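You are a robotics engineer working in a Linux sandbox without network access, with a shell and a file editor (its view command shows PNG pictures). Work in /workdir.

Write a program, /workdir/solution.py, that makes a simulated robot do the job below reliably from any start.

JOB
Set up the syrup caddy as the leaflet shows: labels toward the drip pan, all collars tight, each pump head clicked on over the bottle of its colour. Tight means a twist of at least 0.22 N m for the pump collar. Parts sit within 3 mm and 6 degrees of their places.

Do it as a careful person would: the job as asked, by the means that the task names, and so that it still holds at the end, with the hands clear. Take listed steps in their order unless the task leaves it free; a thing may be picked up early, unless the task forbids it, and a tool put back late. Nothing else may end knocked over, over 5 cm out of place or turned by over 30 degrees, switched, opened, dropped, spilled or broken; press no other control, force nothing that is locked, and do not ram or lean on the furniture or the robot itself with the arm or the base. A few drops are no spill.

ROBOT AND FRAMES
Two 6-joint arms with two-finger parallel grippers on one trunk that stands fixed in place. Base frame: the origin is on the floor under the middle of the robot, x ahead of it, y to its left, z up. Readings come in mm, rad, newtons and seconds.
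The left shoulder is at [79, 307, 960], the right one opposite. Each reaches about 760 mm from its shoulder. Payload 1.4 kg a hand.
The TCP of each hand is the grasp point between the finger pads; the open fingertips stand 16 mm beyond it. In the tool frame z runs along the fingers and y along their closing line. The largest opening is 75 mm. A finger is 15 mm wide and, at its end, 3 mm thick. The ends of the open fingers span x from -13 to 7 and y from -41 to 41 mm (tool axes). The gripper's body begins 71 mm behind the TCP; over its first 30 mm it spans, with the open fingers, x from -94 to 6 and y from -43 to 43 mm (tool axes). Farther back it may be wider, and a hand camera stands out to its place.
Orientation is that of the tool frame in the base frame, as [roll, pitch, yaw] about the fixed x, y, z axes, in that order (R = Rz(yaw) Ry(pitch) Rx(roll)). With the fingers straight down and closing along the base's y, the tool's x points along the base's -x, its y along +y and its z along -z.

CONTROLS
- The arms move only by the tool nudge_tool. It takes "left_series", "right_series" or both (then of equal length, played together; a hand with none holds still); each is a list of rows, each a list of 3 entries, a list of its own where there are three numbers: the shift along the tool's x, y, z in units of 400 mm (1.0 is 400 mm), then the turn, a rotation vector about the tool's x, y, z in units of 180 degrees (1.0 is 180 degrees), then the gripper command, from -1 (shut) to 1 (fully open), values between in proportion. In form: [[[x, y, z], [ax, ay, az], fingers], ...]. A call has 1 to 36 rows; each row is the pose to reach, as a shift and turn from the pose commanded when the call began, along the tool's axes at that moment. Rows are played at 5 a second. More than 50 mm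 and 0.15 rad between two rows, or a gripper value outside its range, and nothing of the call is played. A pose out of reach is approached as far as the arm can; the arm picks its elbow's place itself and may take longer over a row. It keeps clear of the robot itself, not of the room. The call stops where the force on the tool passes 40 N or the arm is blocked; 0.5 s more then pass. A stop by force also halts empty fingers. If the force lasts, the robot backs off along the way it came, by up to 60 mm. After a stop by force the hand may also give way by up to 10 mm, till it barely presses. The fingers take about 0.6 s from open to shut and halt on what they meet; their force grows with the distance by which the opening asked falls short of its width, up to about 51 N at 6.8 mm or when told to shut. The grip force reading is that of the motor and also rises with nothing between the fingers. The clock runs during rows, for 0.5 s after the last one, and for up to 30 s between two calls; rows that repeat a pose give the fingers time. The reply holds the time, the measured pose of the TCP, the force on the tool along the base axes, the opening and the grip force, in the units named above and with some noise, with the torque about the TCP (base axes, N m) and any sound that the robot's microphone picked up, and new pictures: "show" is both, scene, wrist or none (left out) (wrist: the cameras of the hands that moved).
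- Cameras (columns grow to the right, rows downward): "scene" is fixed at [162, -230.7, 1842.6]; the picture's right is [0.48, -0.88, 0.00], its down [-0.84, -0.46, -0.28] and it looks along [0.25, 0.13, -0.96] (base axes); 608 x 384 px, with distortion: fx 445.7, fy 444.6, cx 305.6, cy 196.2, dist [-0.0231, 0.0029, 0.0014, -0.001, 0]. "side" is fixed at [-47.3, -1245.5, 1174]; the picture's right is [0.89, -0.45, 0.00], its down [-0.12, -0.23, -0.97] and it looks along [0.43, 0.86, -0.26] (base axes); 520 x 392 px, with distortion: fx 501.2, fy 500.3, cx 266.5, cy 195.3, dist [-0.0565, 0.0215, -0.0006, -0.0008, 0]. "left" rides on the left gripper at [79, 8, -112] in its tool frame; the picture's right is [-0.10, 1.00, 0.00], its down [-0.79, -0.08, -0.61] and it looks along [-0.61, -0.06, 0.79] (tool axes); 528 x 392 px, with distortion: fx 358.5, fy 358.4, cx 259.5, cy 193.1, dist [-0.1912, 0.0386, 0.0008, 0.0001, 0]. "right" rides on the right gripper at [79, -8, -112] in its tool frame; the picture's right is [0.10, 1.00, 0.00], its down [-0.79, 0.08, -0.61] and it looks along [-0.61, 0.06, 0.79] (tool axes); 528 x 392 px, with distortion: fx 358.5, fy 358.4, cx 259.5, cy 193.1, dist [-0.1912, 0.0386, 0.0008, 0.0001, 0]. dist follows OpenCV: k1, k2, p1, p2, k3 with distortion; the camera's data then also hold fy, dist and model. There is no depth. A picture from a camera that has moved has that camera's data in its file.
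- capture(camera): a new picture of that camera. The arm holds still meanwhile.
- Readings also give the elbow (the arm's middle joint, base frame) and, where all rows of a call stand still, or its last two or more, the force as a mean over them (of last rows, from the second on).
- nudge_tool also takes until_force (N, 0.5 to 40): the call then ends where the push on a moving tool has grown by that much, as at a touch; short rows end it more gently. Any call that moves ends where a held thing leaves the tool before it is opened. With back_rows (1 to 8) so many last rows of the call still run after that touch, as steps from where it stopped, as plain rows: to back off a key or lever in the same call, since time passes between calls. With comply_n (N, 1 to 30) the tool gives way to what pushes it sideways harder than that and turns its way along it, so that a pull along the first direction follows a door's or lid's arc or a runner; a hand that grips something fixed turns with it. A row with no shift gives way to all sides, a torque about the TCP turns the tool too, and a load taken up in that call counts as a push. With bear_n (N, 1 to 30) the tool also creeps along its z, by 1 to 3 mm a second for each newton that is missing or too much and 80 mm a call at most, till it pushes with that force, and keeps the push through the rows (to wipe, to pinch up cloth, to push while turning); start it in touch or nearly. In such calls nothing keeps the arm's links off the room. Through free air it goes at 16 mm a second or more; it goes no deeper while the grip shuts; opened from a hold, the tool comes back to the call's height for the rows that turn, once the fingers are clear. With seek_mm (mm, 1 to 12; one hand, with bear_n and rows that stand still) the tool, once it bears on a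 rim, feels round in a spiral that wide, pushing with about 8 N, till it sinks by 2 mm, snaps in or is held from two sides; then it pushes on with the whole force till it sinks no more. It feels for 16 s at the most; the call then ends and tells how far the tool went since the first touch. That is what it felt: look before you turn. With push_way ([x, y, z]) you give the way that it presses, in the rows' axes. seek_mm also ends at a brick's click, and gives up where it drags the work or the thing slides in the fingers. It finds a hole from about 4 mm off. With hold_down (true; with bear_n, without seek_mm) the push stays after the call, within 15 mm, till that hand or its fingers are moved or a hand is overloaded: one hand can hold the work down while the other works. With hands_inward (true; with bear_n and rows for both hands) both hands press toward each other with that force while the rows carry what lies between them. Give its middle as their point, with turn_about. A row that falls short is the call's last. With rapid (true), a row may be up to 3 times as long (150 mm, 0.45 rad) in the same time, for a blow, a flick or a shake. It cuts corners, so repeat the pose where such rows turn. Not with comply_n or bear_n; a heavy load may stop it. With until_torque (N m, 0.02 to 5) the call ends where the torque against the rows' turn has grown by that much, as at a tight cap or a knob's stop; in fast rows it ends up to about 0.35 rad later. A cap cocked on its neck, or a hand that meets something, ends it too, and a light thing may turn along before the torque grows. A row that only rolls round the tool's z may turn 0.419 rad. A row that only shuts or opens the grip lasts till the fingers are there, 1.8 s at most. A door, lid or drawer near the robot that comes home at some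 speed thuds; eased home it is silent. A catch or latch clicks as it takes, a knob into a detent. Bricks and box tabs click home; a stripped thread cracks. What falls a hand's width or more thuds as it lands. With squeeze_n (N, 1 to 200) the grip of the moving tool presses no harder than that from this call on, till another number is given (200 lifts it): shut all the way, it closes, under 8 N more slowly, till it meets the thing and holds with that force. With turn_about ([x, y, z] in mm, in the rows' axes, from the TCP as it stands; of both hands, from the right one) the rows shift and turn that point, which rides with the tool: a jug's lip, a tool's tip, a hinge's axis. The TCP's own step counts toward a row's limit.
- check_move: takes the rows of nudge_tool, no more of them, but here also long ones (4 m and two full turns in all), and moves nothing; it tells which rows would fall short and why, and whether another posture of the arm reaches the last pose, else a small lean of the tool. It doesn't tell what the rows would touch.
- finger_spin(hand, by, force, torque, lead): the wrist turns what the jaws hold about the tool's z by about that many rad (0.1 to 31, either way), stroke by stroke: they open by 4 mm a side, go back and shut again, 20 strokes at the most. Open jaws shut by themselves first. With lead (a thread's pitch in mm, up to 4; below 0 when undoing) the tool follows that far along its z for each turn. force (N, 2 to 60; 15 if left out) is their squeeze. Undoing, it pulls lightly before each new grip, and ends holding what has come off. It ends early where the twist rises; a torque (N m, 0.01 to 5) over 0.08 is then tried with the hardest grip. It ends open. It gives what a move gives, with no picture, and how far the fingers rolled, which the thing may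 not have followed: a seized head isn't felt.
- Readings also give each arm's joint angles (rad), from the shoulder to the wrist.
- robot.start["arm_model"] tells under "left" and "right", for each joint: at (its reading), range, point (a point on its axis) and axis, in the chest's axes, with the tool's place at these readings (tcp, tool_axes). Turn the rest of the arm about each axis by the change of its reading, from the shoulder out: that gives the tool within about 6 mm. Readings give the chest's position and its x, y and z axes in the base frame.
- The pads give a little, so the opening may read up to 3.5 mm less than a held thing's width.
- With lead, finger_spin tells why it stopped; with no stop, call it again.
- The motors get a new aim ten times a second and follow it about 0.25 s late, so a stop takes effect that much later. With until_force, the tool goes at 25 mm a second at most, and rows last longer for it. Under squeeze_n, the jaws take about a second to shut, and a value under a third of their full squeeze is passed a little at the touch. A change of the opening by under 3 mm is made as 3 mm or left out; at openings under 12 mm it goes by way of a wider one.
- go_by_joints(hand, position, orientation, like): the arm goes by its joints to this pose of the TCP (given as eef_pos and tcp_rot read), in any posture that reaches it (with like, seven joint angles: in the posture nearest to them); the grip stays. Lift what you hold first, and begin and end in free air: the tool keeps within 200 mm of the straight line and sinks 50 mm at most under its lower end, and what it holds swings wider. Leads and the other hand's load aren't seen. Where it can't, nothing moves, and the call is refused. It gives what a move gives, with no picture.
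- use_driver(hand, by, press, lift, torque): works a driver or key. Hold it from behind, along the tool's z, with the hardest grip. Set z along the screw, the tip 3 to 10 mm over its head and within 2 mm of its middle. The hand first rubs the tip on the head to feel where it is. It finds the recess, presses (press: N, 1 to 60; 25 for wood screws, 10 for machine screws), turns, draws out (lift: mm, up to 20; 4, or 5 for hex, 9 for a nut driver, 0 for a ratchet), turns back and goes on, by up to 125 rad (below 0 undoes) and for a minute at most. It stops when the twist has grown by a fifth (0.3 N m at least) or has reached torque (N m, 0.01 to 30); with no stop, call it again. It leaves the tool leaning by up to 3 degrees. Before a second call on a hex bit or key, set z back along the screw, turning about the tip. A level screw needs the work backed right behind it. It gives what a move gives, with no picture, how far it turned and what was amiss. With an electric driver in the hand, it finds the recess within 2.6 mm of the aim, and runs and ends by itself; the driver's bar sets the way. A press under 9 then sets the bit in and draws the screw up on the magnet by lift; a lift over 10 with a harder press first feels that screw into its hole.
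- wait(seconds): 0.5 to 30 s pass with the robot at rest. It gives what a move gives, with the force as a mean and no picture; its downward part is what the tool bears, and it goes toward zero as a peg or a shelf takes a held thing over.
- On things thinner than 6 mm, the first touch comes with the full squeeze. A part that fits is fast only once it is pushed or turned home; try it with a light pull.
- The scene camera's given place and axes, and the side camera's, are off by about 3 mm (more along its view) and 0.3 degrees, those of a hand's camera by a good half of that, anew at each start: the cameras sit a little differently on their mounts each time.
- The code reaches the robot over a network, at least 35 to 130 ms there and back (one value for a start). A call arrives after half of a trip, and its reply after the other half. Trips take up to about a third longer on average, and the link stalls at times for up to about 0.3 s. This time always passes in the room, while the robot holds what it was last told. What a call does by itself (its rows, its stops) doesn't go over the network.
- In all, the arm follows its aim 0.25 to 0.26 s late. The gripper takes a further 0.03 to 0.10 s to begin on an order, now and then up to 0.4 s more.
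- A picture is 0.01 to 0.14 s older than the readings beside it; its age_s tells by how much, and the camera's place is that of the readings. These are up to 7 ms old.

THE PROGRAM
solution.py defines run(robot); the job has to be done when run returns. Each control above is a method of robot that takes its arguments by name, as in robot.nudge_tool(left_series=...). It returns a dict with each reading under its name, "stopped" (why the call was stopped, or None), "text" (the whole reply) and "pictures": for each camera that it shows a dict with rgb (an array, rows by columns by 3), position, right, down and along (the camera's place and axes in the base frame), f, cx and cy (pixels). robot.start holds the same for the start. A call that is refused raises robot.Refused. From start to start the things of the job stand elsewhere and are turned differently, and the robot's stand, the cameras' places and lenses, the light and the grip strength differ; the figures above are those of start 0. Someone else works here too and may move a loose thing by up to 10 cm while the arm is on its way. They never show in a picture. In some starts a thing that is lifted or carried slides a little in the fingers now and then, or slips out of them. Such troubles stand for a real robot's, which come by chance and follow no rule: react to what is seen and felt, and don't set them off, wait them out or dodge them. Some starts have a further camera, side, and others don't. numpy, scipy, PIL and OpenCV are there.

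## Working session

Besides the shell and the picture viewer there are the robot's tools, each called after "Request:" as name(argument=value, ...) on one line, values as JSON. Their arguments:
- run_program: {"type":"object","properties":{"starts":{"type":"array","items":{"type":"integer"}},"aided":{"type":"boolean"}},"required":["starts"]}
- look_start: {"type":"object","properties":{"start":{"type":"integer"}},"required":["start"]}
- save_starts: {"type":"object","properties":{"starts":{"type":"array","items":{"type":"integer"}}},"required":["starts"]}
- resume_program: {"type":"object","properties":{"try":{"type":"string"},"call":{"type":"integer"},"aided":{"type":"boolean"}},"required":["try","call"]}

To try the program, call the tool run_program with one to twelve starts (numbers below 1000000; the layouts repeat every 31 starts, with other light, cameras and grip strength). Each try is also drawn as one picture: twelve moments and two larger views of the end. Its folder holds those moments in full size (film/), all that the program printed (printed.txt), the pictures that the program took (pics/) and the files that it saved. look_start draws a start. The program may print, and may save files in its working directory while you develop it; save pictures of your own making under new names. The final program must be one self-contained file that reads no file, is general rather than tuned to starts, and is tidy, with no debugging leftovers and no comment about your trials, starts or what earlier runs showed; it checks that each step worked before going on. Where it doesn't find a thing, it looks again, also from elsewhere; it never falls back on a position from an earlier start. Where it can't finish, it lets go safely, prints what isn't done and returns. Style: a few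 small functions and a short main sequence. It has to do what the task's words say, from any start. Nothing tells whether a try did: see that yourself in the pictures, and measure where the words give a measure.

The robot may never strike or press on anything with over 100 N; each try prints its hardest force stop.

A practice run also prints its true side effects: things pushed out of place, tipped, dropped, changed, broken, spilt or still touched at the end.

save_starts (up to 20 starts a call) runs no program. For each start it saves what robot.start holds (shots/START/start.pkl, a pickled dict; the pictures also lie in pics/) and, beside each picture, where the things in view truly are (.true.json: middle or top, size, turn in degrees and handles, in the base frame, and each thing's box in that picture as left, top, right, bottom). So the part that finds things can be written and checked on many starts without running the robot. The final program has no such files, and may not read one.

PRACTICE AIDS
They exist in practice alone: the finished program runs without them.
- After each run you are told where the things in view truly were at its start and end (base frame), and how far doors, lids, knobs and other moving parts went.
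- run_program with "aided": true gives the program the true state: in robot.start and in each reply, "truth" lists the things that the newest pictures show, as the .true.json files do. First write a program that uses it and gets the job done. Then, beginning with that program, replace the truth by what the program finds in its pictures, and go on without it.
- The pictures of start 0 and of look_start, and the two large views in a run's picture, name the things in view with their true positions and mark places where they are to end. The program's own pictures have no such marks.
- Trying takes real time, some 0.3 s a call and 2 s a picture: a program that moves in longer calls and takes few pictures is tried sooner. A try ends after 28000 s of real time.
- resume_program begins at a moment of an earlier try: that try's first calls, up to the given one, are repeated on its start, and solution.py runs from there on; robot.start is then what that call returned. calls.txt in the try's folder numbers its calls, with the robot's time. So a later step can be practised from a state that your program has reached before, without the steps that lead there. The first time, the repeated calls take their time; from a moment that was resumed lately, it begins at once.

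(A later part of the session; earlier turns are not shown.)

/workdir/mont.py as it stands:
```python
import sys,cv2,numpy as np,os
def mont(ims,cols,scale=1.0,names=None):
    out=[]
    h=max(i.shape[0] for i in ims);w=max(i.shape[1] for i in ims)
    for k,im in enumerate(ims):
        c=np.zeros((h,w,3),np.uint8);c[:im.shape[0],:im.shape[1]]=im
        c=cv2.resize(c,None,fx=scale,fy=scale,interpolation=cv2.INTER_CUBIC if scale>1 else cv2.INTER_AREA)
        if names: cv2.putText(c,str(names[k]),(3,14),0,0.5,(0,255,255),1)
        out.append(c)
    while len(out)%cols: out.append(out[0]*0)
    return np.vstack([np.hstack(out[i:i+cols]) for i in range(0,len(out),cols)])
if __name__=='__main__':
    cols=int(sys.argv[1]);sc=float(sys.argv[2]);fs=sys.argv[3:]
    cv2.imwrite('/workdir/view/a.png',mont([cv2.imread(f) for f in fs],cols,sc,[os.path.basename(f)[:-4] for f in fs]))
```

Request:
run_program(starts=[56,43,44,45,47,50,53,62,58,59,61])

```text
start 56: the program ran to its end; ended at 128 s after 77 calls; force stops 0; side effects: none; picture: runs/047_start56/film.png
truly, at the start (base frame, mm): syrup caddy middle [609.0, -210.0, 761.0], turned -91.0 degrees; yellow syrup bottle middle [573.0, -29.0, 803.0], turned -119.0 degrees; syrup pump middle [407.0, -426.0, 819.0], turned -81.0 degrees; red syrup bottle middle [620.0, 136.0, 803.0], turned 26.0 degrees; syrup pump middle [466.0, -417.0, 819.0], turned -81.0 degrees; blue syrup bottle middle [652.0, 250.0, 803.0], turned 178.0 degrees; syrup pump middle [525.0, -407.0, 819.0], turned -81.0 degrees; steel drip pan middle [435.0, -231.0, 749.0], turned 132.0 degrees; pump collar middle [478.0, 36.0, 748.0], turned 164.0 degrees; yellow pump head middle [381.0, 184.0, 752.0], turned 126.0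 degrees; pump collar middle [459.0, 116.0, 748.0], turned 110.0 degrees; red pump head middle [401.0, -30.0, 752.0], turned 72.0 degrees; pump collar middle [537.0, 142.0, 748.0], turned 88.0 degrees; blue pump head middle [401.0, 42.0, 752.0], turned -160.0 degrees; white welcome box right lid wing middle [444.0, 412.0, 741.0], turned to 0.0 degrees (shut 90.0, open 0.0); pump rack middle [466.0, -417.0, 796.0], turned 9.0 degrees
truly, at the end (base frame, mm): syrup caddy middle [586.0, -212.0, 761.0], turned -93.0 degrees; yellow syrup bottle middle [573.0, -29.0, 803.0], turned -119.0 degrees; syrup pump middle [407.0, -426.0, 819.0], turned -81.0 degrees; red syrup bottle middle [620.0, 136.0, 803.0], turned 26.0 degrees; syrup pump middle [466.0, -417.0, 819.0], turned -81.0 degrees; blue syrup bottle middle [652.0, 250.0, 803.0], turned 178.0 degrees; syrup pump middle [525.0, -407.0, 819.0], turned -81.0 degrees; steel drip pan middle [549.0, -210.0, 761.0], turned -93.0 degrees; pump collar middle [478.0, 36.0, 748.0], turned 164.0 degrees; yellow pump head middle [381.0, 184.0, 752.0], turned 126.0 degrees; pump collar middle [459.0, 116.0, 748.0], turned 110.0 degrees; red pump head middle [401.0, -30.0, 752.0], turned 72.0 degrees; pump collar middle [537.0, 142.0, 748.0], turned 88.0 degrees; blue pump head middle [401.0, 42.0, 752.0], turned -160.0 degrees; pump rack middle [466.0, -417.0, 796.0], turned 9.0 degrees; white welcome box right back ear middle [435.0, 526.0, 741.0], turned to 0.0 degrees (shut 90.0, open 0.0)
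truly, parts that move: white welcome box right lid wing turns from 90 (shut) to 0 (open) degrees: 0 at the start, 0 to 0 on the way, 0 at the end; white welcome box right back ear turns from 90 (shut) to 0 (open) degrees: 0 at the start, 0 to 0 on the way, 0 at the end; white welcome box lid flap turns from 90 (shut) to 0 (open) degrees: 0 at the start, 0 to 0 on the way, 0 at the end

start 43: the program ran to its end; ended at 128 s after 71 calls; force stops 0; side effects: none; picture: runs/047_start43/film.png
truly, at the start (base frame, mm): syrup caddy middle [546.0, -84.0, 761.0], turned -85.0 degrees; yellow syrup bottle middle [560.0, 290.0, 803.0], turned 76.0 degrees; syrup pump middle [468.0, -314.0, 819.0], turned -85.0 degrees; red syrup bottle middle [391.0, 278.0, 803.0], turned -165.0 degrees; syrup pump middle [528.0, -309.0, 819.0], turned -85.0 degrees; blue syrup bottle middle [523.0, 101.0, 803.0], turned -125.0 degrees; syrup pump middle [587.0, -304.0, 819.0], turned -85.0 degrees; steel drip pan middle [349.0, -183.0, 749.0], turned 109.0 degrees; pump collar middle [454.0, 180.0, 748.0], turned -120.0 degrees; yellow pump head middle [329.0, 159.0, 752.0], turned -174.0 degrees; pump collar middle [310.0, 79.0, 748.0], turned 17.0 degrees; red pump head middle [403.0, -30.0, 752.0], turned -112.0 degrees; pump collar middle [412.0, 51.0, 748.0], turned 169.0 degrees; blue pump head middle [469.0, 338.0, 752.0], turned -56.0 degrees; pump rack middle [528.0, -309.0, 796.0], turned 5.0 degrees
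truly, at the end (base frame, mm): syrup caddy middle [546.0, -84.0, 761.0], turned -86.0 degrees; yellow syrup bottle middle [560.0, 290.0, 803.0], turned 76.0 degrees; syrup pump middle [468.0, -314.0, 819.0], turned -85.0 degrees; red syrup bottle middle [391.0, 278.0, 803.0], turned -165.0 degrees; syrup pump middle [528.0, -309.0, 819.0], turned -85.0 degrees; blue syrup bottle middle [523.0, 101.0, 803.0], turned -125.0 degrees; syrup pump middle [587.0, -304.0, 819.0], turned -85.0 degrees; steel drip pan middle [509.0, -88.0, 761.0], turned 94.0 degrees; pump collar middle [454.0, 180.0, 748.0], turned -120.0 degrees; yellow pump head middle [329.0, 159.0, 752.0], turned -174.0 degrees; pump collar middle [310.0, 79.0, 748.0], turned 17.0 degrees; red pump head middle [403.0, -30.0, 752.0], turned -112.0 degrees; pump collar middle [412.0, 51.0, 748.0], turned 169.0 degrees; blue pump head middle [469.0, 338.0, 752.0], turned -56.0 degrees; white welcome box right lid wing middle [394.0, 512.0, 741.0], turned to 0.0 degrees (shut 90.0, open 0.0); white welcome box right back ear middle [385.0, 626.0, 741.0], turned to 0.0 degrees (shut 90.0, open 0.0)
truly, parts that move: white welcome box right lid wing turns from 90 (shut) to 0 (open) degrees: 0 at the start, 0 to 0 on the way, 0 at the end; white welcome box right back ear turns from 90 (shut) to 0 (open) degrees: 0 at the start, 0 to 0 on the way, 0 at the end; white welcome box lid flap turns from 90 (shut) to 0 (open) degrees: 0 at the start, 0 to 0 on the way, 0 at the end
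Trouble in the step 'lay the drip pan in': the caddy has moved

start 44: the program ran to its end; ended at 102 s after 62 calls; force stops 0; side effects: none; picture: runs/047_start44/film.png
truly, at the start (base frame, mm): syrup caddy middle [539.0, -152.0, 761.0], turned 74.0 degrees; yellow syrup bottle middle [350.0, 144.0, 803.0], turned -148.0 degrees; syrup pump middle [464.0, -359.0, 819.0], turned -92.0 degrees; red syrup bottle middle [569.0, 255.0, 803.0], turned -85.0 degrees; syrup pump middle [524.0, -361.0, 819.0], turned -92.0 degrees; blue syrup bottle middle [542.0, 41.0, 803.0], turned 135.0 degrees; syrup pump middle [584.0, -364.0, 819.0], turned -92.0 degrees; steel drip pan middle [345.0, -266.0, 749.0], turned -97.0 degrees; pump collar middle [331.0, 234.0, 748.0], turned 53.0 degrees; yellow pump head middle [321.0, -74.0, 752.0], turned 129.0 degrees; pump collar middle [364.0, 346.0, 748.0], turned -148.0 degrees; red pump head middle [604.0, 159.0, 752.0], turned -121.0 degrees; pump collar middle [478.0, 177.0, 748.0], turned 92.0 degrees; blue pump head middle [488.0, 258.0, 752.0], turned -40.0 degrees; white welcome box right lid wing middle [394.0, 462.0, 741.0], turned to 0.0 degrees (shut 90.0, open 0.0); white welcome box right back ear middle [385.0, 576.0, 741.0], turned to 0.0 degrees (shut 90.0, open 0.0)
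truly, at the end (base frame, mm): syrup caddy middle [519.0, -148.0, 761.0], turned 75.0 degrees; yellow syrup bottle middle [350.0, 144.0, 803.0], turned -148.0 degrees; syrup pump middle [464.0, -359.0, 819.0], turned -92.0 degrees; red syrup bottle middle [569.0, 255.0, 803.0], turned -85.0 degrees; syrup pump middle [524.0, -361.0, 819.0], turned -92.0 degrees; blue syrup bottle middle [542.0, 41.0, 803.0], turned 135.0 degrees; syrup pump middle [584.0, -364.0, 819.0], turned -92.0 degrees; steel drip pan middle [556.0, -158.0, 761.0], turned -105.0 degrees; pump collar middle [331.0, 234.0, 748.0], turned 53.0 degrees; yellow pump head middle [321.0, -74.0, 752.0], turned 129.0 degrees; pump collar middle [364.0, 346.0, 748.0], turned -148.0 degrees; red pump head middle [604.0, 159.0, 752.0], turned -121.0 degrees; pump collar middle [478.0, 177.0, 748.0], turned 92.0 degrees; blue pump head middle [488.0, 258.0, 752.0], turned -40.0 degrees; white welcome box right lid wing middle [394.0, 462.0, 741.0], turned to 0.0 degrees (shut 90.0, open 0.0); white welcome box right back ear middle [385.0, 576.0, 741.0], turned to 0.0 degrees (shut 90.0, open 0.0)
truly, parts that move: white welcome box right lid wing turns from 90 (shut) to 0 (open) degrees: 0 at the start, 0 to 0 on the way, 0 at the end; white welcome box right back ear turns from 90 (shut) to 0 (open) degrees: 0 at the start, 0 to 0 on the way, 0 at the end; white welcome box lid flap turns from 90 (shut) to 0 (open) degrees: 0 at the start, 0 to 0 on the way, 0 at the end

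start 45: the program ran to its end; ended at 135 s after 79 calls; force stops 0; side effects: none; picture: runs/047_start45/film.png
truly, at the start (base frame, mm): syrup caddy middle [588.0, -128.0, 761.0], turned -77.0 degrees; yellow syrup bottle middle [669.0, 61.0, 803.0], turned 91.0 degrees; syrup pump middle [435.0, -331.0, 819.0], turned -91.0 degrees; red syrup bottle middle [495.0, 129.0, 803.0], turned 104.0 degrees; syrup pump middle [495.0, -331.0, 819.0], turned -91.0 degrees; blue syrup bottle middle [395.0, 229.0, 803.0], turned -60.0 degrees; syrup pump middle [555.0, -332.0, 819.0], turned -91.0 degrees; steel drip pan middle [419.0, -70.0, 749.0], turned -91.0 degrees; pump collar middle [364.0, 81.0, 748.0], turned 116.0 degrees; yellow pump head middle [378.0, 322.0, 752.0], turned 103.0 degrees; pump collar middle [550.0, 200.0, 748.0], turned 166.0 degrees; red pump head middle [583.0, 125.0, 752.0], turned -40.0 degrees; pump collar middle [348.0, -28.0, 748.0], turned -152.0 degrees; blue pump head middle [481.0, 278.0, 752.0], turned 144.0 degrees; white welcome box right lid wing middle [444.0, 462.0, 741.0], turned to 0.0 degrees (shut 90.0, open 0.0); white welcome box right back ear middle [435.0, 576.0, 741.0], turned to 0.0 degrees (shut 90.0, open 0.0)
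truly, at the end (base frame, mm): syrup caddy middle [523.0, -134.0, 761.0], turned -80.0 degrees; yellow syrup bottle middle [669.0, 61.0, 803.0], turned 91.0 degrees; syrup pump middle [435.0, -331.0, 819.0], turned -91.0 degrees; red syrup bottle middle [495.0, 129.0, 803.0], turned 104.0 degrees; syrup pump middle [495.0, -331.0, 819.0], turned -91.0 degrees; blue syrup bottle middle [395.0, 229.0, 803.0], turned -60.0 degrees; syrup pump middle [555.0, -332.0, 819.0], turned -91.0 degrees; steel drip pan middle [486.0, -139.0, 761.0], turned -80.0 degrees; pump collar middle [364.0, 81.0, 748.0], turned 116.0 degrees; yellow pump head middle [378.0, 322.0, 752.0], turned 103.0 degrees; pump collar middle [550.0, 200.0, 748.0], turned 166.0 degrees; red pump head middle [583.0, 125.0, 752.0], turned -40.0 degrees; pump collar middle [348.0, -28.0, 748.0], turned -152.0 degrees; blue pump head middle [481.0, 278.0, 752.0], turned 144.0 degrees; white welcome box right lid wing middle [444.0, 462.0, 741.0], turned to 0.0 degrees (shut 90.0, open 0.0); white welcome box right back ear middle [435.0, 576.0, 741.0], turned to 0.0 degrees (shut 90.0, open 0.0)
truly, parts that move: white welcome box right lid wing turns from 90 (shut) to 0 (open) degrees: 0 at the start, 0 to 0 on the way, 0 at the end; white welcome box right back ear turns from 90 (shut) to 0 (open) degrees: 0 at the start, 0 to 0 on the way, 0 at the end; white welcome box lid flap turns from 90 (shut) to 0 (open) degrees: 0 at the start, 0 to 0 on the way, 0 at the end

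start 47: the program ran to its end; ended at 85 s after 43 calls; force stops 0; side effects: none; picture: runs/047_start47/film.png
truly, at the start (base frame, mm): syrup caddy middle [547.0, -265.0, 761.0], turned -83.0 degrees; yellow syrup bottle middle [569.0, -43.0, 803.0], turned -104.0 degrees; syrup pump middle [468.0, -467.0, 819.0], turned -91.0 degrees; red syrup bottle middle [495.0, 157.0, 803.0], turned 89.0 degrees; syrup pump middle [528.0, -468.0, 819.0], turned -91.0 degrees; blue syrup bottle middle [492.0, -50.0, 803.0], turned 38.0 degrees; syrup pump middle [588.0, -470.0, 819.0], turned -91.0 degrees; steel drip pan middle [382.0, -158.0, 749.0], turned -71.0 degrees; pump collar middle [339.0, 221.0, 748.0], turned -31.0 degrees; yellow pump head middle [608.0, 58.0, 752.0], turned -3.0 degrees; pump collar middle [398.0, 7.0, 748.0], turned 110.0 degrees; red pump head middle [344.0, 99.0, 752.0], turned -94.0 degrees; pump collar middle [415.0, 199.0, 748.0], turned 157.0 degrees; blue pump head middle [455.0, 34.0, 752.0], turned -178.0 degrees; white welcome box right back ear middle [385.0, 476.0, 741.0], turned to 0.0 degrees (shut 90.0, open 0.0); white welcome box right lid wing middle [394.0, 362.0, 741.0], turned to 0.0 degrees (shut 90.0, open 0.0)
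truly, at the end (base frame, mm): syrup caddy middle [547.0, -265.0, 761.0], turned -83.0 degrees; yellow syrup bottle middle [569.0, -43.0, 803.0], turned -104.0 degrees; syrup pump middle [468.0, -467.0, 819.0], turned -91.0 degrees; red syrup bottle middle [495.0, 157.0, 803.0], turned 89.0 degrees; syrup pump middle [528.0, -468.0, 819.0], turned -91.0 degrees; blue syrup bottle middle [492.0, -50.0, 803.0], turned 38.0 degrees; syrup pump middle [588.0, -470.0, 819.0], turned -91.0 degrees; steel drip pan middle [509.0, -268.0, 761.0], turned 97.0 degrees; pump collar middle [339.0, 221.0, 748.0], turned -31.0 degrees; yellow pump head middle [608.0, 58.0, 752.0], turned -3.0 degrees; pump collar middle [398.0, 7.0, 748.0], turned 110.0 degrees; red pump head middle [344.0, 99.0, 752.0], turned -94.0 degrees; pump collar middle [415.0, 199.0, 748.0], turned 157.0 degrees; blue pump head middle [455.0, 34.0, 752.0], turned -178.0 degrees; white welcome box right back ear middle [385.0, 476.0, 741.0], turned to 0.0 degrees (shut 90.0, open 0.0); white welcome box right side middle [385.0, 592.0, 741.0], turned to 0.0 degrees (shut 90.0, open 0.0)
truly, parts that move: white welcome box right back ear turns from 90 (shut) to 0 (open) degrees: 0 at the start, 0 to 0 on the way, 0 at the end; white welcome box right lid wing turns from 90 (shut) to 0 (open) degrees: 0 at the start, 0 to 0 on the way, 0 at the end; white welcome box right side turns from 90 (shut) to 0 (open) degrees: 0 at the start, 0 to 0 on the way, 0 at the end; white welcome box lid flap turns from 90 (shut) to 0 (open) degrees: 0 at the start, 0 to 0 on the way, 0 at the end

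start 50: the program ran to its end; ended at 77 s after 43 calls; force stops 0; side effects: none; picture: runs/047_start50/film.png
truly, at the start (base frame, mm): syrup caddy middle [543.0, -116.0, 761.0], turned -95.0 degrees; yellow syrup bottle middle [502.0, 118.0, 803.0], turned -151.0 degrees; syrup pump middle [447.0, -359.0, 819.0], turned -84.0 degrees; red syrup bottle middle [597.0, 80.0, 803.0], turned 174.0 degrees; syrup pump middle [507.0, -354.0, 819.0], turned -84.0 degrees; blue syrup bottle middle [390.0, 131.0, 803.0], turned -36.0 degrees; syrup pump middle [566.0, -348.0, 819.0], turned -84.0 degrees; steel drip pan middle [413.0, -81.0, 749.0], turned -90.0 degrees; pump collar middle [364.0, 230.0, 748.0], turned -162.0 degrees; yellow pump head middle [481.0, 209.0, 752.0], turned 91.0 degrees; pump collar middle [315.0, -2.0, 748.0], turned -47.0 degrees; red pump head middle [339.0, -167.0, 752.0], turned -5.0 degrees; pump collar middle [615.0, 181.0, 748.0], turned 155.0 degrees; blue pump head middle [570.0, 292.0, 752.0], turned -172.0 degrees; white welcome box right lid wing middle [394.0, 462.0, 741.0], turned to 0.0 degrees (shut 90.0, open 0.0); white welcome box right back ear middle [385.0, 576.0, 741.0], turned to 0.0 degrees (shut 90.0, open 0.0)
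truly, at the end (base frame, mm): syrup caddy middle [543.0, -116.0, 761.0], turned -95.0 degrees; yellow syrup bottle middle [502.0, 118.0, 803.0], turned -151.0 degrees; syrup pump middle [447.0, -359.0, 819.0], turned -84.0 degrees; red syrup bottle middle [597.0, 80.0, 803.0], turned 174.0 degrees; syrup pump middle [507.0, -354.0, 819.0], turned -84.0 degrees; blue syrup bottle middle [390.0, 131.0, 803.0], turned -36.0 degrees; syrup pump middle [566.0, -348.0, 819.0], turned -84.0 degrees; steel drip pan middle [504.0, -113.0, 761.0], turned -95.0 degrees; pump collar middle [364.0, 230.0, 748.0], turned -162.0 degrees; yellow pump head middle [481.0, 209.0, 752.0], turned 91.0 degrees; pump collar middle [315.0, -2.0, 748.0], turned -47.0 degrees; red pump head middle [339.0, -167.0, 752.0], turned -5.0 degrees; pump collar middle [615.0, 181.0, 748.0], turned 155.0 degrees; blue pump head middle [570.0, 292.0, 752.0], turned -172.0 degrees; white welcome box right lid wing middle [394.0, 462.0, 741.0], turned to 0.0 degrees (shut 90.0, open 0.0); white welcome box right back ear middle [385.0, 576.0, 741.0], turned to 0.0 degrees (shut 90.0, open 0.0)
truly, parts that move: white welcome box right lid wing turns from 90 (shut) to 0 (open) degrees: 0 at the start, 0 to 0 on the way, 0 at the end; white welcome box right back ear turns from 90 (shut) to 0 (open) degrees: 0 at the start, 0 to 0 on the way, 0 at the end; white welcome box lid flap turns from 90 (shut) to 0 (open) degrees: 0 at the start, 0 to 0 on the way, 0 at the end

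start 53: the program ran to its end; ended at 78 s after 44 calls; force stops 0; side effects: none; picture: runs/047_start53/film.png
truly, at the start (base frame, mm): syrup caddy middle [561.0, -66.0, 761.0], turned -92.0 degrees; yellow syrup bottle middle [417.0, 189.0, 803.0], turned -9.0 degrees; syrup pump middle [412.0, -277.0, 819.0], turned -86.0 degrees; red syrup bottle middle [551.0, 347.0, 803.0], turned -169.0 degrees; syrup pump middle [472.0, -272.0, 819.0], turned -86.0 degrees; blue syrup bottle middle [546.0, 161.0, 803.0], turned -118.0 degrees; syrup pump middle [532.0, -268.0, 819.0], turned -86.0 degrees; steel drip pan middle [447.0, 8.0, 749.0], turned -86.0 degrees; pump collar middle [423.0, 435.0, 748.0], turned 75.0 degrees; yellow pump head middle [371.0, -78.0, 752.0], turned -124.0 degrees; pump collar middle [463.0, 366.0, 748.0], turned 26.0 degrees; red pump head middle [515.0, 266.0, 752.0], turned -113.0 degrees; pump collar middle [362.0, 127.0, 748.0], turned 81.0 degrees; blue pump head middle [385.0, 266.0, 752.0], turned 175.0 degrees; pump rack middle [472.0, -272.0, 796.0], turned 4.0 degrees; white welcome box right lid wing middle [445.0, 562.0, 741.0], turned to 0.0 degrees (shut 90.0, open 0.0)
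truly, at the end (base frame, mm): syrup caddy middle [561.0, -66.0, 761.0], turned -92.0 degrees; yellow syrup bottle middle [417.0, 189.0, 803.0], turned -9.0 degrees; syrup pump middle [412.0, -277.0, 819.0], turned -86.0 degrees; red syrup bottle middle [551.0, 347.0, 803.0], turned -169.0 degrees; syrup pump middle [472.0, -272.0, 819.0], turned -86.0 degrees; blue syrup bottle middle [546.0, 161.0, 803.0], turned -118.0 degrees; syrup pump middle [532.0, -268.0, 819.0], turned -86.0 degrees; steel drip pan middle [523.0, -66.0, 761.0], turned -92.0 degrees; pump collar middle [423.0, 435.0, 748.0], turned 75.0 degrees; yellow pump head middle [371.0, -78.0, 752.0], turned -124.0 degrees; pump collar middle [463.0, 366.0, 748.0], turned 26.0 degrees; red pump head middle [515.0, 266.0, 752.0], turned -113.0 degrees; pump collar middle [362.0, 127.0, 748.0], turned 81.0 degrees; blue pump head middle [385.0, 266.0, 752.0], turned 175.0 degrees; white welcome box right lid wing middle [445.0, 562.0, 741.0], turned to 0.0 degrees (shut 90.0, open 0.0); white welcome box right back ear middle [435.0, 676.0, 741.0], turned to 0.0 degrees (shut 90.0, open 0.0)
truly, parts that move: white welcome box right lid wing turns from 90 (shut) to 0 (open) degrees: 0 at the start, 0 to 0 on the way, 0 at the end; white welcome box right back ear turns from 90 (shut) to 0 (open) degrees: 0 at the start, 0 to 0 on the way, 0 at the end; white welcome box lid flap turns from 90 (shut) to 0 (open) degrees: 0 at the start, 0 to 0 on the way, 0 at the end

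start 62: the program ran to its end; ended at 115 s after 57 calls; force stops 0; side effects: none; picture: runs/047_start62/film.png
truly, at the start (base frame, mm): syrup caddy middle [529.0, -218.0, 761.0], turned -92.0 degrees; yellow syrup bottle middle [502.0, -42.0, 803.0], turned 173.0 degrees; syrup pump middle [479.0, -461.0, 819.0], turned -79.0 degrees; red syrup bottle middle [548.0, 140.0, 803.0], turned 167.0 degrees; syrup pump middle [538.0, -449.0, 819.0], turned -79.0 degrees; blue syrup bottle middle [589.0, 34.0, 803.0], turned 38.0 degrees; syrup pump middle [597.0, -438.0, 819.0], turned -79.0 degrees; steel drip pan middle [333.0, -394.0, 749.0], turned 99.0 degrees; pump collar middle [404.0, 84.0, 748.0], turned -157.0 degrees; yellow pump head middle [475.0, 151.0, 752.0], turned -18.0 degrees; pump collar middle [370.0, -253.0, 748.0], turned 165.0 degrees; red pump head middle [435.0, -38.0, 752.0], turned -11.0 degrees; pump collar middle [408.0, -181.0, 748.0], turned -61.0 degrees; blue pump head middle [367.0, 3.0, 752.0], turned -20.0 degrees; white welcome box right back ear middle [385.0, 476.0, 741.0], turned to 0.0 degrees (shut 90.0, open 0.0); white welcome box right lid wing middle [394.0, 362.0, 741.0], turned to 0.0 degrees (shut 90.0, open 0.0)
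truly, at the end (base frame, mm): syrup caddy middle [529.0, -218.0, 761.0], turned -92.0 degrees; yellow syrup bottle middle [502.0, -42.0, 803.0], turned 173.0 degrees; syrup pump middle [479.0, -461.0, 819.0], turned -79.0 degrees; red syrup bottle middle [548.0, 140.0, 803.0], turned 167.0 degrees; syrup pump middle [538.0, -449.0, 819.0], turned -79.0 degrees; blue syrup bottle middle [589.0, 34.0, 803.0], turned 38.0 degrees; syrup pump middle [597.0, -438.0, 819.0], turned -79.0 degrees; steel drip pan middle [368.0, -299.0, 757.0], turned -140.0 degrees; pump collar middle [404.0, 84.0, 748.0], turned -157.0 degrees; yellow pump head middle [475.0, 151.0, 752.0], turned -18.0 degrees; pump collar middle [368.0, -251.0, 748.0], turned 160.0 degrees; red pump head middle [435.0, -38.0, 752.0], turned -11.0 degrees; pump collar middle [408.0, -181.0, 748.0], turned -61.0 degrees; blue pump head middle [367.0, 3.0, 752.0], turned -20.0 degrees; white welcome box right back ear middle [385.0, 476.0, 741.0], turned to 0.0 degrees (shut 90.0, open 0.0); white welcome box right side middle [385.0, 592.0, 741.0], turned to 0.0 degrees (shut 90.0, open 0.0)
truly, parts that move: white welcome box right back ear turns from 90 (shut) to 0 (open) degrees: 0 at the start, 0 to 0 on the way, 0 at the end; white welcome box right lid wing turns from 90 (shut) to 0 (open) degrees: 0 at the start, 0 to 0 on the way, 0 at the end; white welcome box right side turns from 90 (shut) to 0 (open) degrees: 0 at the start, 0 to 0 on the way, 0 at the end; white welcome box lid flap turns from 90 (shut) to 0 (open) degrees: 0 at the start, 0 to 0 on the way, 0 at the end
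Trouble in the step 'lay the drip pan in': stopped in row 21 (right hand): the held thing left the tool; the commanded pose is now the measured one
Trouble in the step 'lay the drip pan in': the pan does not show where it was
Trouble in the step 'lay the drip pan in': the pan does not show where it was
Trouble in the step 'lay the drip pan in': the pan does not show where it was
Trouble in the step 'lay the drip pan in': the pan does not show where it was
Not done: lay the drip pan in

start 58: the program crashed; ended at 55 s after 30 calls; force stops 0; side effects: sy pan is still touched; picture: runs/047_start58/film.png
truly, at the start (base frame, mm): syrup caddy middle [481.0, -83.0, 761.0], turned -90.0 degrees; yellow syrup bottle middle [439.0, 270.0, 803.0], turned -4.0 degrees; syrup pump middle [397.0, -334.0, 819.0], turned -89.0 degrees; red syrup bottle middle [513.0, 249.0, 803.0], turned 100.0 degrees; syrup pump middle [457.0, -333.0, 819.0], turned -89.0 degrees; blue syrup bottle middle [597.0, 86.0, 803.0], turned 69.0 degrees; syrup pump middle [517.0, -332.0, 819.0], turned -89.0 degrees; steel drip pan middle [344.0, -56.0, 749.0], turned 68.0 degrees; pump collar middle [386.0, 362.0, 748.0], turned 20.0 degrees; yellow pump head middle [355.0, 114.0, 752.0], turned -170.0 degrees; pump collar middle [520.0, 342.0, 748.0], turned -91.0 degrees; red pump head middle [420.0, 110.0, 752.0], turned -44.0 degrees; pump collar middle [527.0, 137.0, 748.0], turned 114.0 degrees; blue pump head middle [412.0, 194.0, 752.0], turned -65.0 degrees; pump rack middle [457.0, -333.0, 796.0], turned 1.0 degrees; white welcome box right lid wing middle [394.0, 512.0, 741.0], turned to 0.0 degrees (shut 90.0, open 0.0)
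truly, at the end (base frame, mm): syrup caddy middle [481.0, -83.0, 761.0], turned -90.0 degrees; yellow syrup bottle middle [439.0, 270.0, 803.0], turned -4.0 degrees; syrup pump middle [397.0, -334.0, 819.0], turned -89.0 degrees; red syrup bottle middle [513.0, 249.0, 803.0], turned 100.0 degrees; syrup pump middle [457.0, -333.0, 819.0], turned -89.0 degrees; blue syrup bottle middle [597.0, 86.0, 803.0], turned 69.0 degrees; syrup pump middle [517.0, -332.0, 819.0], turned -89.0 degrees; steel drip pan middle [446.0, -83.0, 777.0], turned 90.0 degrees; pump collar middle [386.0, 362.0, 748.0], turned 20.0 degrees; yellow pump head middle [355.0, 114.0, 752.0], turned -170.0 degrees; pump collar middle [520.0, 342.0, 748.0], turned -91.0 degrees; red pump head middle [420.0, 110.0, 752.0], turned -44.0 degrees; pump collar middle [527.0, 137.0, 748.0], turned 114.0 degrees; blue pump head middle [412.0, 194.0, 752.0], turned -65.0 degrees; pump rack middle [457.0, -333.0, 796.0], turned 1.0 degrees; syrup caddy leaflet middle [754.0, -175.0, 873.0], turned -90.0 degrees
truly, parts that move: white welcome box right lid wing turns from 90 (shut) to 0 (open) degrees: 0 at the start, 0 to 0 on the way, 0 at the end; white welcome box right back ear turns from 90 (shut) to 0 (open) degrees: 0 at the start, 0 to 0 on the way, 0 at the end; white welcome box lid flap turns from 90 (shut) to 0 (open) degrees: 0 at the start, 0 to 0 on the way, 0 at the end
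Traceback (most recent call last):
  File "solution.py", line 2246, in run
    else: real_run(SPY[0])
          ~~~~~~~~^^^^^^^^
  File "solution.py", line 2124, in run
    going = going and attempt(cell, name, free_hands, find_lost, step)
                      ~~~~~~~^^^^^^^^^^^^^^^^^^^^^^^^^^^^^^^^^^^^^^^^^
  File "solution.py", line 2189, in g
    r=f(*a,**k)
  File "solution.py", line 2113, in attempt
    action(cell)
    ~~~~~~^^^^^^
  File "solution.py", line 2051, in put_pan
    install(cell, cell.pan, cell.caddy, flat(*RECESS))
    ~~~~~~~^^^^^^^^^^^^^^^^^^^^^^^^^^^^^^^^^^^^^^^^^^^
  File "solution.py", line 1719, in install
    Fitting(cell, arm, lambda: parent.pose() @ T @ turn).carry_out()
    ~~~~~~~~~~~~~~~~~~~~~~~~~~~~~~~~~~~~~~~~~~~~~~~~~~~~~~~~~~~~~~^^
  File "solution.py", line 2189, in g
    r=f(*a,**k)
  File "solution.py", line 1696, in carry_out
    self.dip()
    ~~~~~~~~^^
  File "solution.py", line 1661, in dip
    self.line_up(lambda gap: edge_at(0, y, 7 + gap))
    ~~~~~~~~~~~~^^^^^^^^^^^^^^^^^^^^^^^^^^^^^^^^^^^^
  File "solution.py", line 2189, in g
    r=f(*a,**k)
  File "solution.py", line 2190, in g
    if after: after(r,*a,**k)
              ~~~~~^^^^^^^^^^
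  File "solution.py", line 2263, in spoil
    if f.thing.kind not in DONE:
       ^^^^^^^
AttributeError: 'NoneType' object has no attribute 'thing'

start 59: the program crashed; ended at 89 s after 47 calls; force stops 0; side effects: sy pan is still touched; picture: runs/047_start59/film.png
truly, at the start (base frame, mm): syrup caddy middle [452.0, -165.0, 761.0], turned -101.0 degrees; yellow syrup bottle middle [260.0, 124.0, 803.0], turned 38.0 degrees; syrup pump middle [330.0, -351.0, 819.0], turned -94.0 degrees; red syrup bottle middle [485.0, 303.0, 803.0], turned 131.0 degrees; syrup pump middle [390.0, -356.0, 819.0], turned -94.0 degrees; blue syrup bottle middle [493.0, 60.0, 803.0], turned -4.0 degrees; syrup pump middle [449.0, -360.0, 819.0], turned -94.0 degrees; steel drip pan middle [294.0, -121.0, 749.0], turned 92.0 degrees; pump collar middle [221.0, 222.0, 748.0], turned 0.0 degrees; yellow pump head middle [388.0, 135.0, 752.0], turned -104.0 degrees; pump collar middle [377.0, 37.0, 748.0], turned 34.0 degrees; red pump head middle [216.0, -49.0, 752.0], turned 165.0 degrees; pump collar middle [498.0, 129.0, 748.0], turned 16.0 degrees; blue pump head middle [294.0, 277.0, 752.0], turned -84.0 degrees; pump rack middle [390.0, -356.0, 796.0], turned -4.0 degrees; white welcome box lid flap middle [395.0, 359.0, 741.0], turned to 0.0 degrees (shut 90.0, open 0.0)
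truly, at the end (base frame, mm): syrup caddy middle [452.0, -165.0, 761.0], turned -101.0 degrees; yellow syrup bottle middle [260.0, 124.0, 803.0], turned 38.0 degrees; syrup pump middle [330.0, -351.0, 819.0], turned -94.0 degrees; red syrup bottle middle [485.0, 303.0, 803.0], turned 131.0 degrees; syrup pump middle [390.0, -356.0, 819.0], turned -94.0 degrees; blue syrup bottle middle [493.0, 60.0, 803.0], turned -4.0 degrees; syrup pump middle [449.0, -360.0, 819.0], turned -94.0 degrees; steel drip pan middle [416.0, -157.0, 774.0], turned 80.0 degrees; pump collar middle [221.0, 222.0, 748.0], turned 0.0 degrees; yellow pump head middle [388.0, 135.0, 752.0], turned -104.0 degrees; pump collar middle [377.0, 37.0, 748.0], turned 34.0 degrees; red pump head middle [216.0, -49.0, 752.0], turned 165.0 degrees; pump collar middle [498.0, 129.0, 748.0], turned 16.0 degrees; blue pump head middle [294.0, 277.0, 752.0], turned -84.0 degrees; pump rack middle [390.0, -356.0, 796.0], turned -4.0 degrees; syrup caddy leaflet middle [654.0, -225.0, 873.0], turned -90.0 degrees
truly, parts that move: white welcome box lid flap turns from 90 (shut) to 0 (open) degrees: 0 at the start, 0 to 0 on the way, 0 at the end; white welcome box right lid wing turns from 90 (shut) to 0 (open) degrees: 0 at the start, 0 to 0 on the way, 0 at the end; white welcome box right back ear turns from 90 (shut) to 0 (open) degrees: 0 at the start, 0 to 0 on the way, 0 at the end
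Traceback (most recent call last):
  File "solution.py", line 2246, in run
    else: real_run(SPY[0])
          ~~~~~~~~^^^^^^^^
  File "solution.py", line 2124, in run
    going = going and attempt(cell, name, free_hands, find_lost, step)
                      ~~~~~~~^^^^^^^^^^^^^^^^^^^^^^^^^^^^^^^^^^^^^^^^^
  File "solution.py", line 2189, in g
    r=f(*a,**k)
  File "solution.py", line 2113, in attempt
    action(cell)
    ~~~~~~^^^^^^
  File "solution.py", line 2051, in put_pan
    install(cell, cell.pan, cell.caddy, flat(*RECESS))
    ~~~~~~~^^^^^^^^^^^^^^^^^^^^^^^^^^^^^^^^^^^^^^^^^^^
  File "solution.py", line 1719, in install
    Fitting(cell, arm, lambda: parent.pose() @ T @ turn).carry_out()
    ~~~~~~~~~~~~~~~~~~~~~~~~~~~~~~~~~~~~~~~~~~~~~~~~~~~~~~~~~~~~~~^^
  File "solution.py", line 2189, in g
    r=f(*a,**k)
  File "solution.py", line 1696, in carry_out
    self.dip()
    ~~~~~~~~^^
  File "solution.py", line 1661, in dip
    self.line_up(lambda gap: edge_at(0, y, 7 + gap))
    ~~~~~~~~~~~~^^^^^^^^^^^^^^^^^^^^^^^^^^^^^^^^^^^^
  File "solution.py", line 2189, in g
    r=f(*a,**k)
  File "solution.py", line 2190, in g
    if after: after(r,*a,**k)
              ~~~~~^^^^^^^^^^
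  File "solution.py", line 2263, in spoil
    if f.thing.kind not in DONE:
       ^^^^^^^
AttributeError: 'NoneType' object has no attribute 'thing'

start 61: the program crashed; ended at 53 s after 28 calls; force stops 0; side effects: sy pan is still touched; picture: runs/047_start61/film.png
truly, at the start (base frame, mm): syrup caddy middle [474.0, -371.0, 761.0], turned -78.0 degrees; yellow syrup bottle middle [520.0, -140.0, 803.0], turned 49.0 degrees; syrup pump middle [420.0, -550.0, 819.0], turned -90.0 degrees; red syrup bottle middle [561.0, 113.0, 803.0], turned 162.0 degrees; syrup pump middle [480.0, -550.0, 819.0], turned -90.0 degrees; blue syrup bottle middle [284.0, -240.0, 803.0], turned 30.0 degrees; syrup pump middle [540.0, -550.0, 819.0], turned -90.0 degrees; steel drip pan middle [318.0, -411.0, 749.0], turned -92.0 degrees; pump collar middle [271.0, -97.0, 748.0], turned -155.0 degrees; yellow pump head middle [408.0, -30.0, 752.0], turned 35.0 degrees; pump collar middle [252.0, 123.0, 748.0], turned 77.0 degrees; red pump head middle [531.0, -3.0, 752.0], turned -134.0 degrees; pump collar middle [390.0, 65.0, 748.0], turned 12.0 degrees; blue pump head middle [281.0, -8.0, 752.0], turned 60.0 degrees; white welcome box right back ear middle [335.0, 376.0, 741.0], turned to 0.0 degrees (shut 90.0, open 0.0); white welcome box right side middle [335.0, 492.0, 741.0], turned to 0.0 degrees (shut 90.0, open 0.0)
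truly, at the end (base frame, mm): syrup caddy middle [474.0, -371.0, 761.0], turned -78.0 degrees; yellow syrup bottle middle [520.0, -140.0, 803.0], turned 49.0 degrees; syrup pump middle [420.0, -550.0, 819.0], turned -90.0 degrees; red syrup bottle middle [561.0, 113.0, 803.0], turned 162.0 degrees; syrup pump middle [480.0, -550.0, 819.0], turned -90.0 degrees; blue syrup bottle middle [284.0, -240.0, 803.0], turned 30.0 degrees; syrup pump middle [540.0, -550.0, 819.0], turned -90.0 degrees; steel drip pan middle [438.0, -379.0, 775.0], turned -78.0 degrees; pump collar middle [271.0, -97.0, 748.0], turned -155.0 degrees; yellow pump head middle [408.0, -30.0, 752.0], turned 35.0 degrees; pump collar middle [252.0, 123.0, 748.0], turned 77.0 degrees; red pump head middle [531.0, -3.0, 752.0], turned -134.0 degrees; pump collar middle [390.0, 65.0, 748.0], turned 12.0 degrees; blue pump head middle [281.0, -8.0, 752.0], turned 60.0 degrees; pump rack middle [480.0, -550.0, 796.0], turned 0.0 degrees; syrup caddy leaflet middle [698.0, -430.0, 873.0], turned -90.0 degrees
truly, parts that move: white welcome box right back ear turns from 90 (shut) to 0 (open) degrees: 0 at the start, 0 to 0 on the way, 0 at the end; white welcome box right side turns from 90 (shut) to 0 (open) degrees: 0 at the start, 0 to 0 on the way, 0 at the end; white welcome box right front ear turns from 90 (shut) to 0 (open) degrees: -0 at the start, -0 to -0 on the way, -0 at the end; white welcome box right lid wing turns from 90 (shut) to 0 (open) degrees: 0 at the start, 0 to 0 on the way, 0 at the end; white welcome box lid flap turns from 90 (shut) to 0 (open) degrees: 0 at the start, 0 to 0 on the way, 0 at the end
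Traceback (most recent call last):
  File "solution.py", line 2246, in run
    else: real_run(SPY[0])
          ~~~~~~~~^^^^^^^^
  File "solution.py", line 2124, in run
    going = going and attempt(cell, name, free_hands, find_lost, step)
                      ~~~~~~~^^^^^^^^^^^^^^^^^^^^^^^^^^^^^^^^^^^^^^^^^
  File "solution.py", line 2189, in g
    r=f(*a,**k)
  File "solution.py", line 2113, in attempt
    action(cell)
    ~~~~~~^^^^^^
  File "solution.py", line 2051, in put_pan
    install(cell, cell.pan, cell.caddy, flat(*RECESS))
    ~~~~~~~^^^^^^^^^^^^^^^^^^^^^^^^^^^^^^^^^^^^^^^^^^^
  File "solution.py", line 1719, in install
    Fitting(cell, arm, lambda: parent.pose() @ T @ turn).carry_out()
    ~~~~~~~~~~~~~~~~~~~~~~~~~~~~~~~~~~~~~~~~~~~~~~~~~~~~~~~~~~~~~~^^
  File "solution.py", line 2189, in g
    r=f(*a,**k)
  File "solution.py", line 1696, in carry_out
    self.dip()
    ~~~~~~~~^^
  File "solution.py", line 1661, in dip
    self.line_up(lambda gap: edge_at(0, y, 7 + gap))
    ~~~~~~~~~~~~^^^^^^^^^^^^^^^^^^^^^^^^^^^^^^^^^^^^
  File "solution.py", line 2189, in g
    r=f(*a,**k)
  File "solution.py", line 2190, in g
    if after: after(r,*a,**k)
              ~~~~~^^^^^^^^^^
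  File "solution.py", line 2263, in spoil
    if f.thing.kind not in DONE:
       ^^^^^^^
AttributeError: 'NoneType' object has no attribute 'thing'
```

```bash
cd /workdir; for s in 56 43 44 45 47 50 53; do echo "== $s"; grep -E "INJECT|ends -?1|XX| h \[|fitted" runs/047_start$s/say.txt | cut -c1-100; done; echo; sed -n '/== lay/,$p' runs/047_start62/say.txt | cut -c1-170 | head -70; ls runs/047_start62/o
```

```text
== 56
[65 108s]    h [ 1.5 -1.4  2.1 -7.5  0.   0.2]
[68 115s]    h [ 0.3 -0.8 -0.8 -0.1  0.3  0.2]
[68 115s]   fitted [ 0.3 -0.8 -0.8 -0.1  0.3  0.2] tip[ 550.9 -214.9  760.9] lag[ -0.9  -1.1 -10.8] 
== 43
[23 47s] XX the caddy has moved
[59 108s]    h [ 2.1 -0.7  3.7 -7.3 -0.4  0.1]
[62 114s]    h [-1.  -0.7 -1.2 -0.3  0.3  0.2]
[62 114s]   fitted [-1.  -0.7 -1.2 -0.3  0.3  0.2] tip[504.8 -87.6 761.8] lag[ -4.3  -2.9 -10.4] F[-
== 44
[31 53s] INJECT 11
[34 58s]   ends -1
[50 83s]    h [-1.4  4.   2.6  8.1  0.  -0.1]
[53 90s]    h [ 0.4  0.6 -1.9 -0.  -0.3  0. ]
[53 90s]   fitted [ 0.4  0.6 -1.9 -0.  -0.3  0. ] tip[ 552.  -154.9  761.1] lag[-2.4 -1.3  0.1] F[-1
== 45
[12 28s] INJECT -11
[15 37s]   ends 1
[67 116s]    h [ 2.1 -0.7  3.  -7.1 -0.5 -0.1]
[70 122s]    h [ 1.4 -1.1  1.  -0.1 -0.   0.1]
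[70 122s]   fitted [ 1.4 -1.1  1.  -0.1 -0.   0.1] tip[ 502.6 -132.3  762.3] lag[ -2.9  -6.3 -11.7] 
== 47
[12 29s] INJECT -11
[15 35s]   ends 1
[31 65s]    h [-3.2  1.2  3.7  7.8  0.7  0.1]
[34 72s]    h [-1.   0.9 -1.2  0.1  0.3 -0.1]
[34 72s]   fitted [-1.   0.9 -1.2  0.1  0.3 -0.1] tip[ 513.7 -267.5  761.4] lag[-0.6 -1.6 -8.5] F[-3
== 50
[12 27s] INJECT 11
[15 32s]   ends -1
[31 57s]    h [ 2.7  0.1  3.6 -7.4  0.1  0.2]
[34 64s]    h [ 0.5  0.4 -1.6  0.1  0.1  0.2]
[34 64s]   fitted [ 0.5  0.4 -1.6  0.1  0.1  0.2] tip[ 502.4 -110.   758.7] lag[ -2.   -8.1 -10.1] F
== 53
[12 28s] INJECT -11
[15 33s]   ends 1
[32 58s]    h [ 3.2 -0.8  2.6 -7.4 -0.3  0.3]
[35 65s]    h [ 0.4 -0.9 -0.9 -0.2  0.   0.1]
[35 65s]   fitted [ 0.4 -0.9 -0.9 -0.2  0.   0.1] tip[524.  -68.3 760.6] lag[ -5.1  -7.1 -12.9] F[-2

[12 28s] == lay the drip pan in real 41 cpu 7
[12 28s] pick pan right tilt 10 cost 2.69 to [ 492. -217.  752.]
[12 28s] INJECT 11
[15 34s]   ends -1
[15 34s]   look pan q=0.79 | caddy None
[17 36s]   ends 0
[17 36s]   look pan q=0.80 | caddy None
[18 38s]   reached miss [ 1.1  0.6 -0.1]
[20 41s]   picked w 39.70
[21 47s] !! nudge_tool ('stopped in row 21 (right hand): the held thing left the tool; the commanded pose is now the measured one', [])
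[22 48s] XX stopped in row 21 (right hand): the held thing left the tool; the commanded pose is now the measured one
[23 48s]    tw tip[ 361.7 -260.4  821.7] lag[0.6 0.8 1.5] F[-0.6, 0.2, -0.2] M[0.02, 0.01, 0.01] w0.0
[28 58s]   find pan None [(1.09, 372, -302), (1.08, 371, -302)] was None None
[31 64s]   find collar None [(1.41, 368, -252), (1.41, 368, -252)] was [ 371.2 -253.7] 0.38
[31 64s]   look pan q=0.34 | caddy 0.70
[31 64s] XX the pan does not show where it was
[34 71s]   find pan None [(1.06, 371, -301), (1.02, 375, -300)] was None None
[36 75s]   find collar None [(1.43, 368, -251), (1.43, 368, -251)] was [ 371.1 -253.6] 0.40
[36 75s]   look pan q=0.41 | caddy 0.73
[36 75s]   ends 0
[36 75s] pick pan right tilt 11 cost 2.78 to [ 492. -217.  752.]
[39 79s]   look pan q=0.35 | caddy 0.65
[39 79s] XX the pan does not show where it was
[42 86s]   find pan None [(1.09, 372, -302), (1.07, 372, -302)] was None None
[45 91s]   look pan q=0.45 | caddy 0.73
[45 91s]   ends 0
[45 91s] pick pan right tilt 11 cost 2.75 to [ 492. -216.  752.]
[48 96s]   look pan q=0.37 | caddy 0.65
[48 96s] XX the pan does not show where it was
[51 103s]   find pan None [(1.07, 372, -301), (1.07, 373, -301)] was None None
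[54 108s]   look pan q=0.36 | caddy 0.71
[54 108s] XX the pan does not show where it was
[54 108s] == draw the hands clear real 112 cpu 17
[57 115s]      caddy q=0.71
[57 115s]      rack q=-
[57 115s]      pan LOST
[57 115s]      yellow bottle q=0.66 [-2.4  0.   0.  -2.6]
[57 115s]      red bottle q=- [0. 0. 0. 0.]
[57 115s]      blue bottle q=- [0. 0. 0. 0.]
[57 115s]      yellow head q=-
[57 115s]      red head q=0.80
[57 115s]      blue head q=-
[57 115s]      collar q=0.54
[57 115s]      collar q=0.89
[57 115s]      collar q=-
[57 115s]      pump q=-
[57 115s]      pump q=-
[57 115s]      pump q=-
0000.cell
0003.jpg
0003.pkl
0005.jpg
0005.pkl
0007.jpg
0007.pkl
0010.jpg
0010.pkl
0012.cell
0012.jpg
0012.pkl
0015.jpg
0015.pkl
0017.jpg
0017.pkl
0028.jpg
0028.pkl
0031.jpg
0031.pkl
0034.jpg
0034.pkl
0036.jpg
0036.pkl
0039.jpg
0039.pkl
0042.jpg
0042.pkl
0045.jpg
0045.pkl
0048.jpg
0048.pkl
0051.jpg
0051.pkl
0054.cell
0054.jpg
0054.pkl
```

```bash
cd /workdir; python3 mont.py 3 0.8 runs/047_start62/o/{0028,0031,0039,0045}.jpg runs/047_start43/o/{0017,0023}.jpg; sed -n '/== lay/,/XX/p' runs/047_start43/say.txt | cut -c1-150
```

```text
[12 28s] == lay the drip pan in real 35 cpu 8
[12 28s] pick pan right tilt 15 cost 3.09 to [505. -88. 752.]
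[15 34s]   ends 0
[15 34s]   look pan q=0.77 | caddy 0.75
[17 36s]   ends 0
[17 36s]   look pan q=0.83 | caddy None
[18 38s]   reached miss [ 0.9  0.  -0.2]
[20 42s]   picked w 39.40
[23 47s]   look pan q=0.81 | caddy 0.41 rel [ 4.7  5.  17.2 -7.4 -0.1 -0. ]
[23 47s] XX the caddy has moved
```

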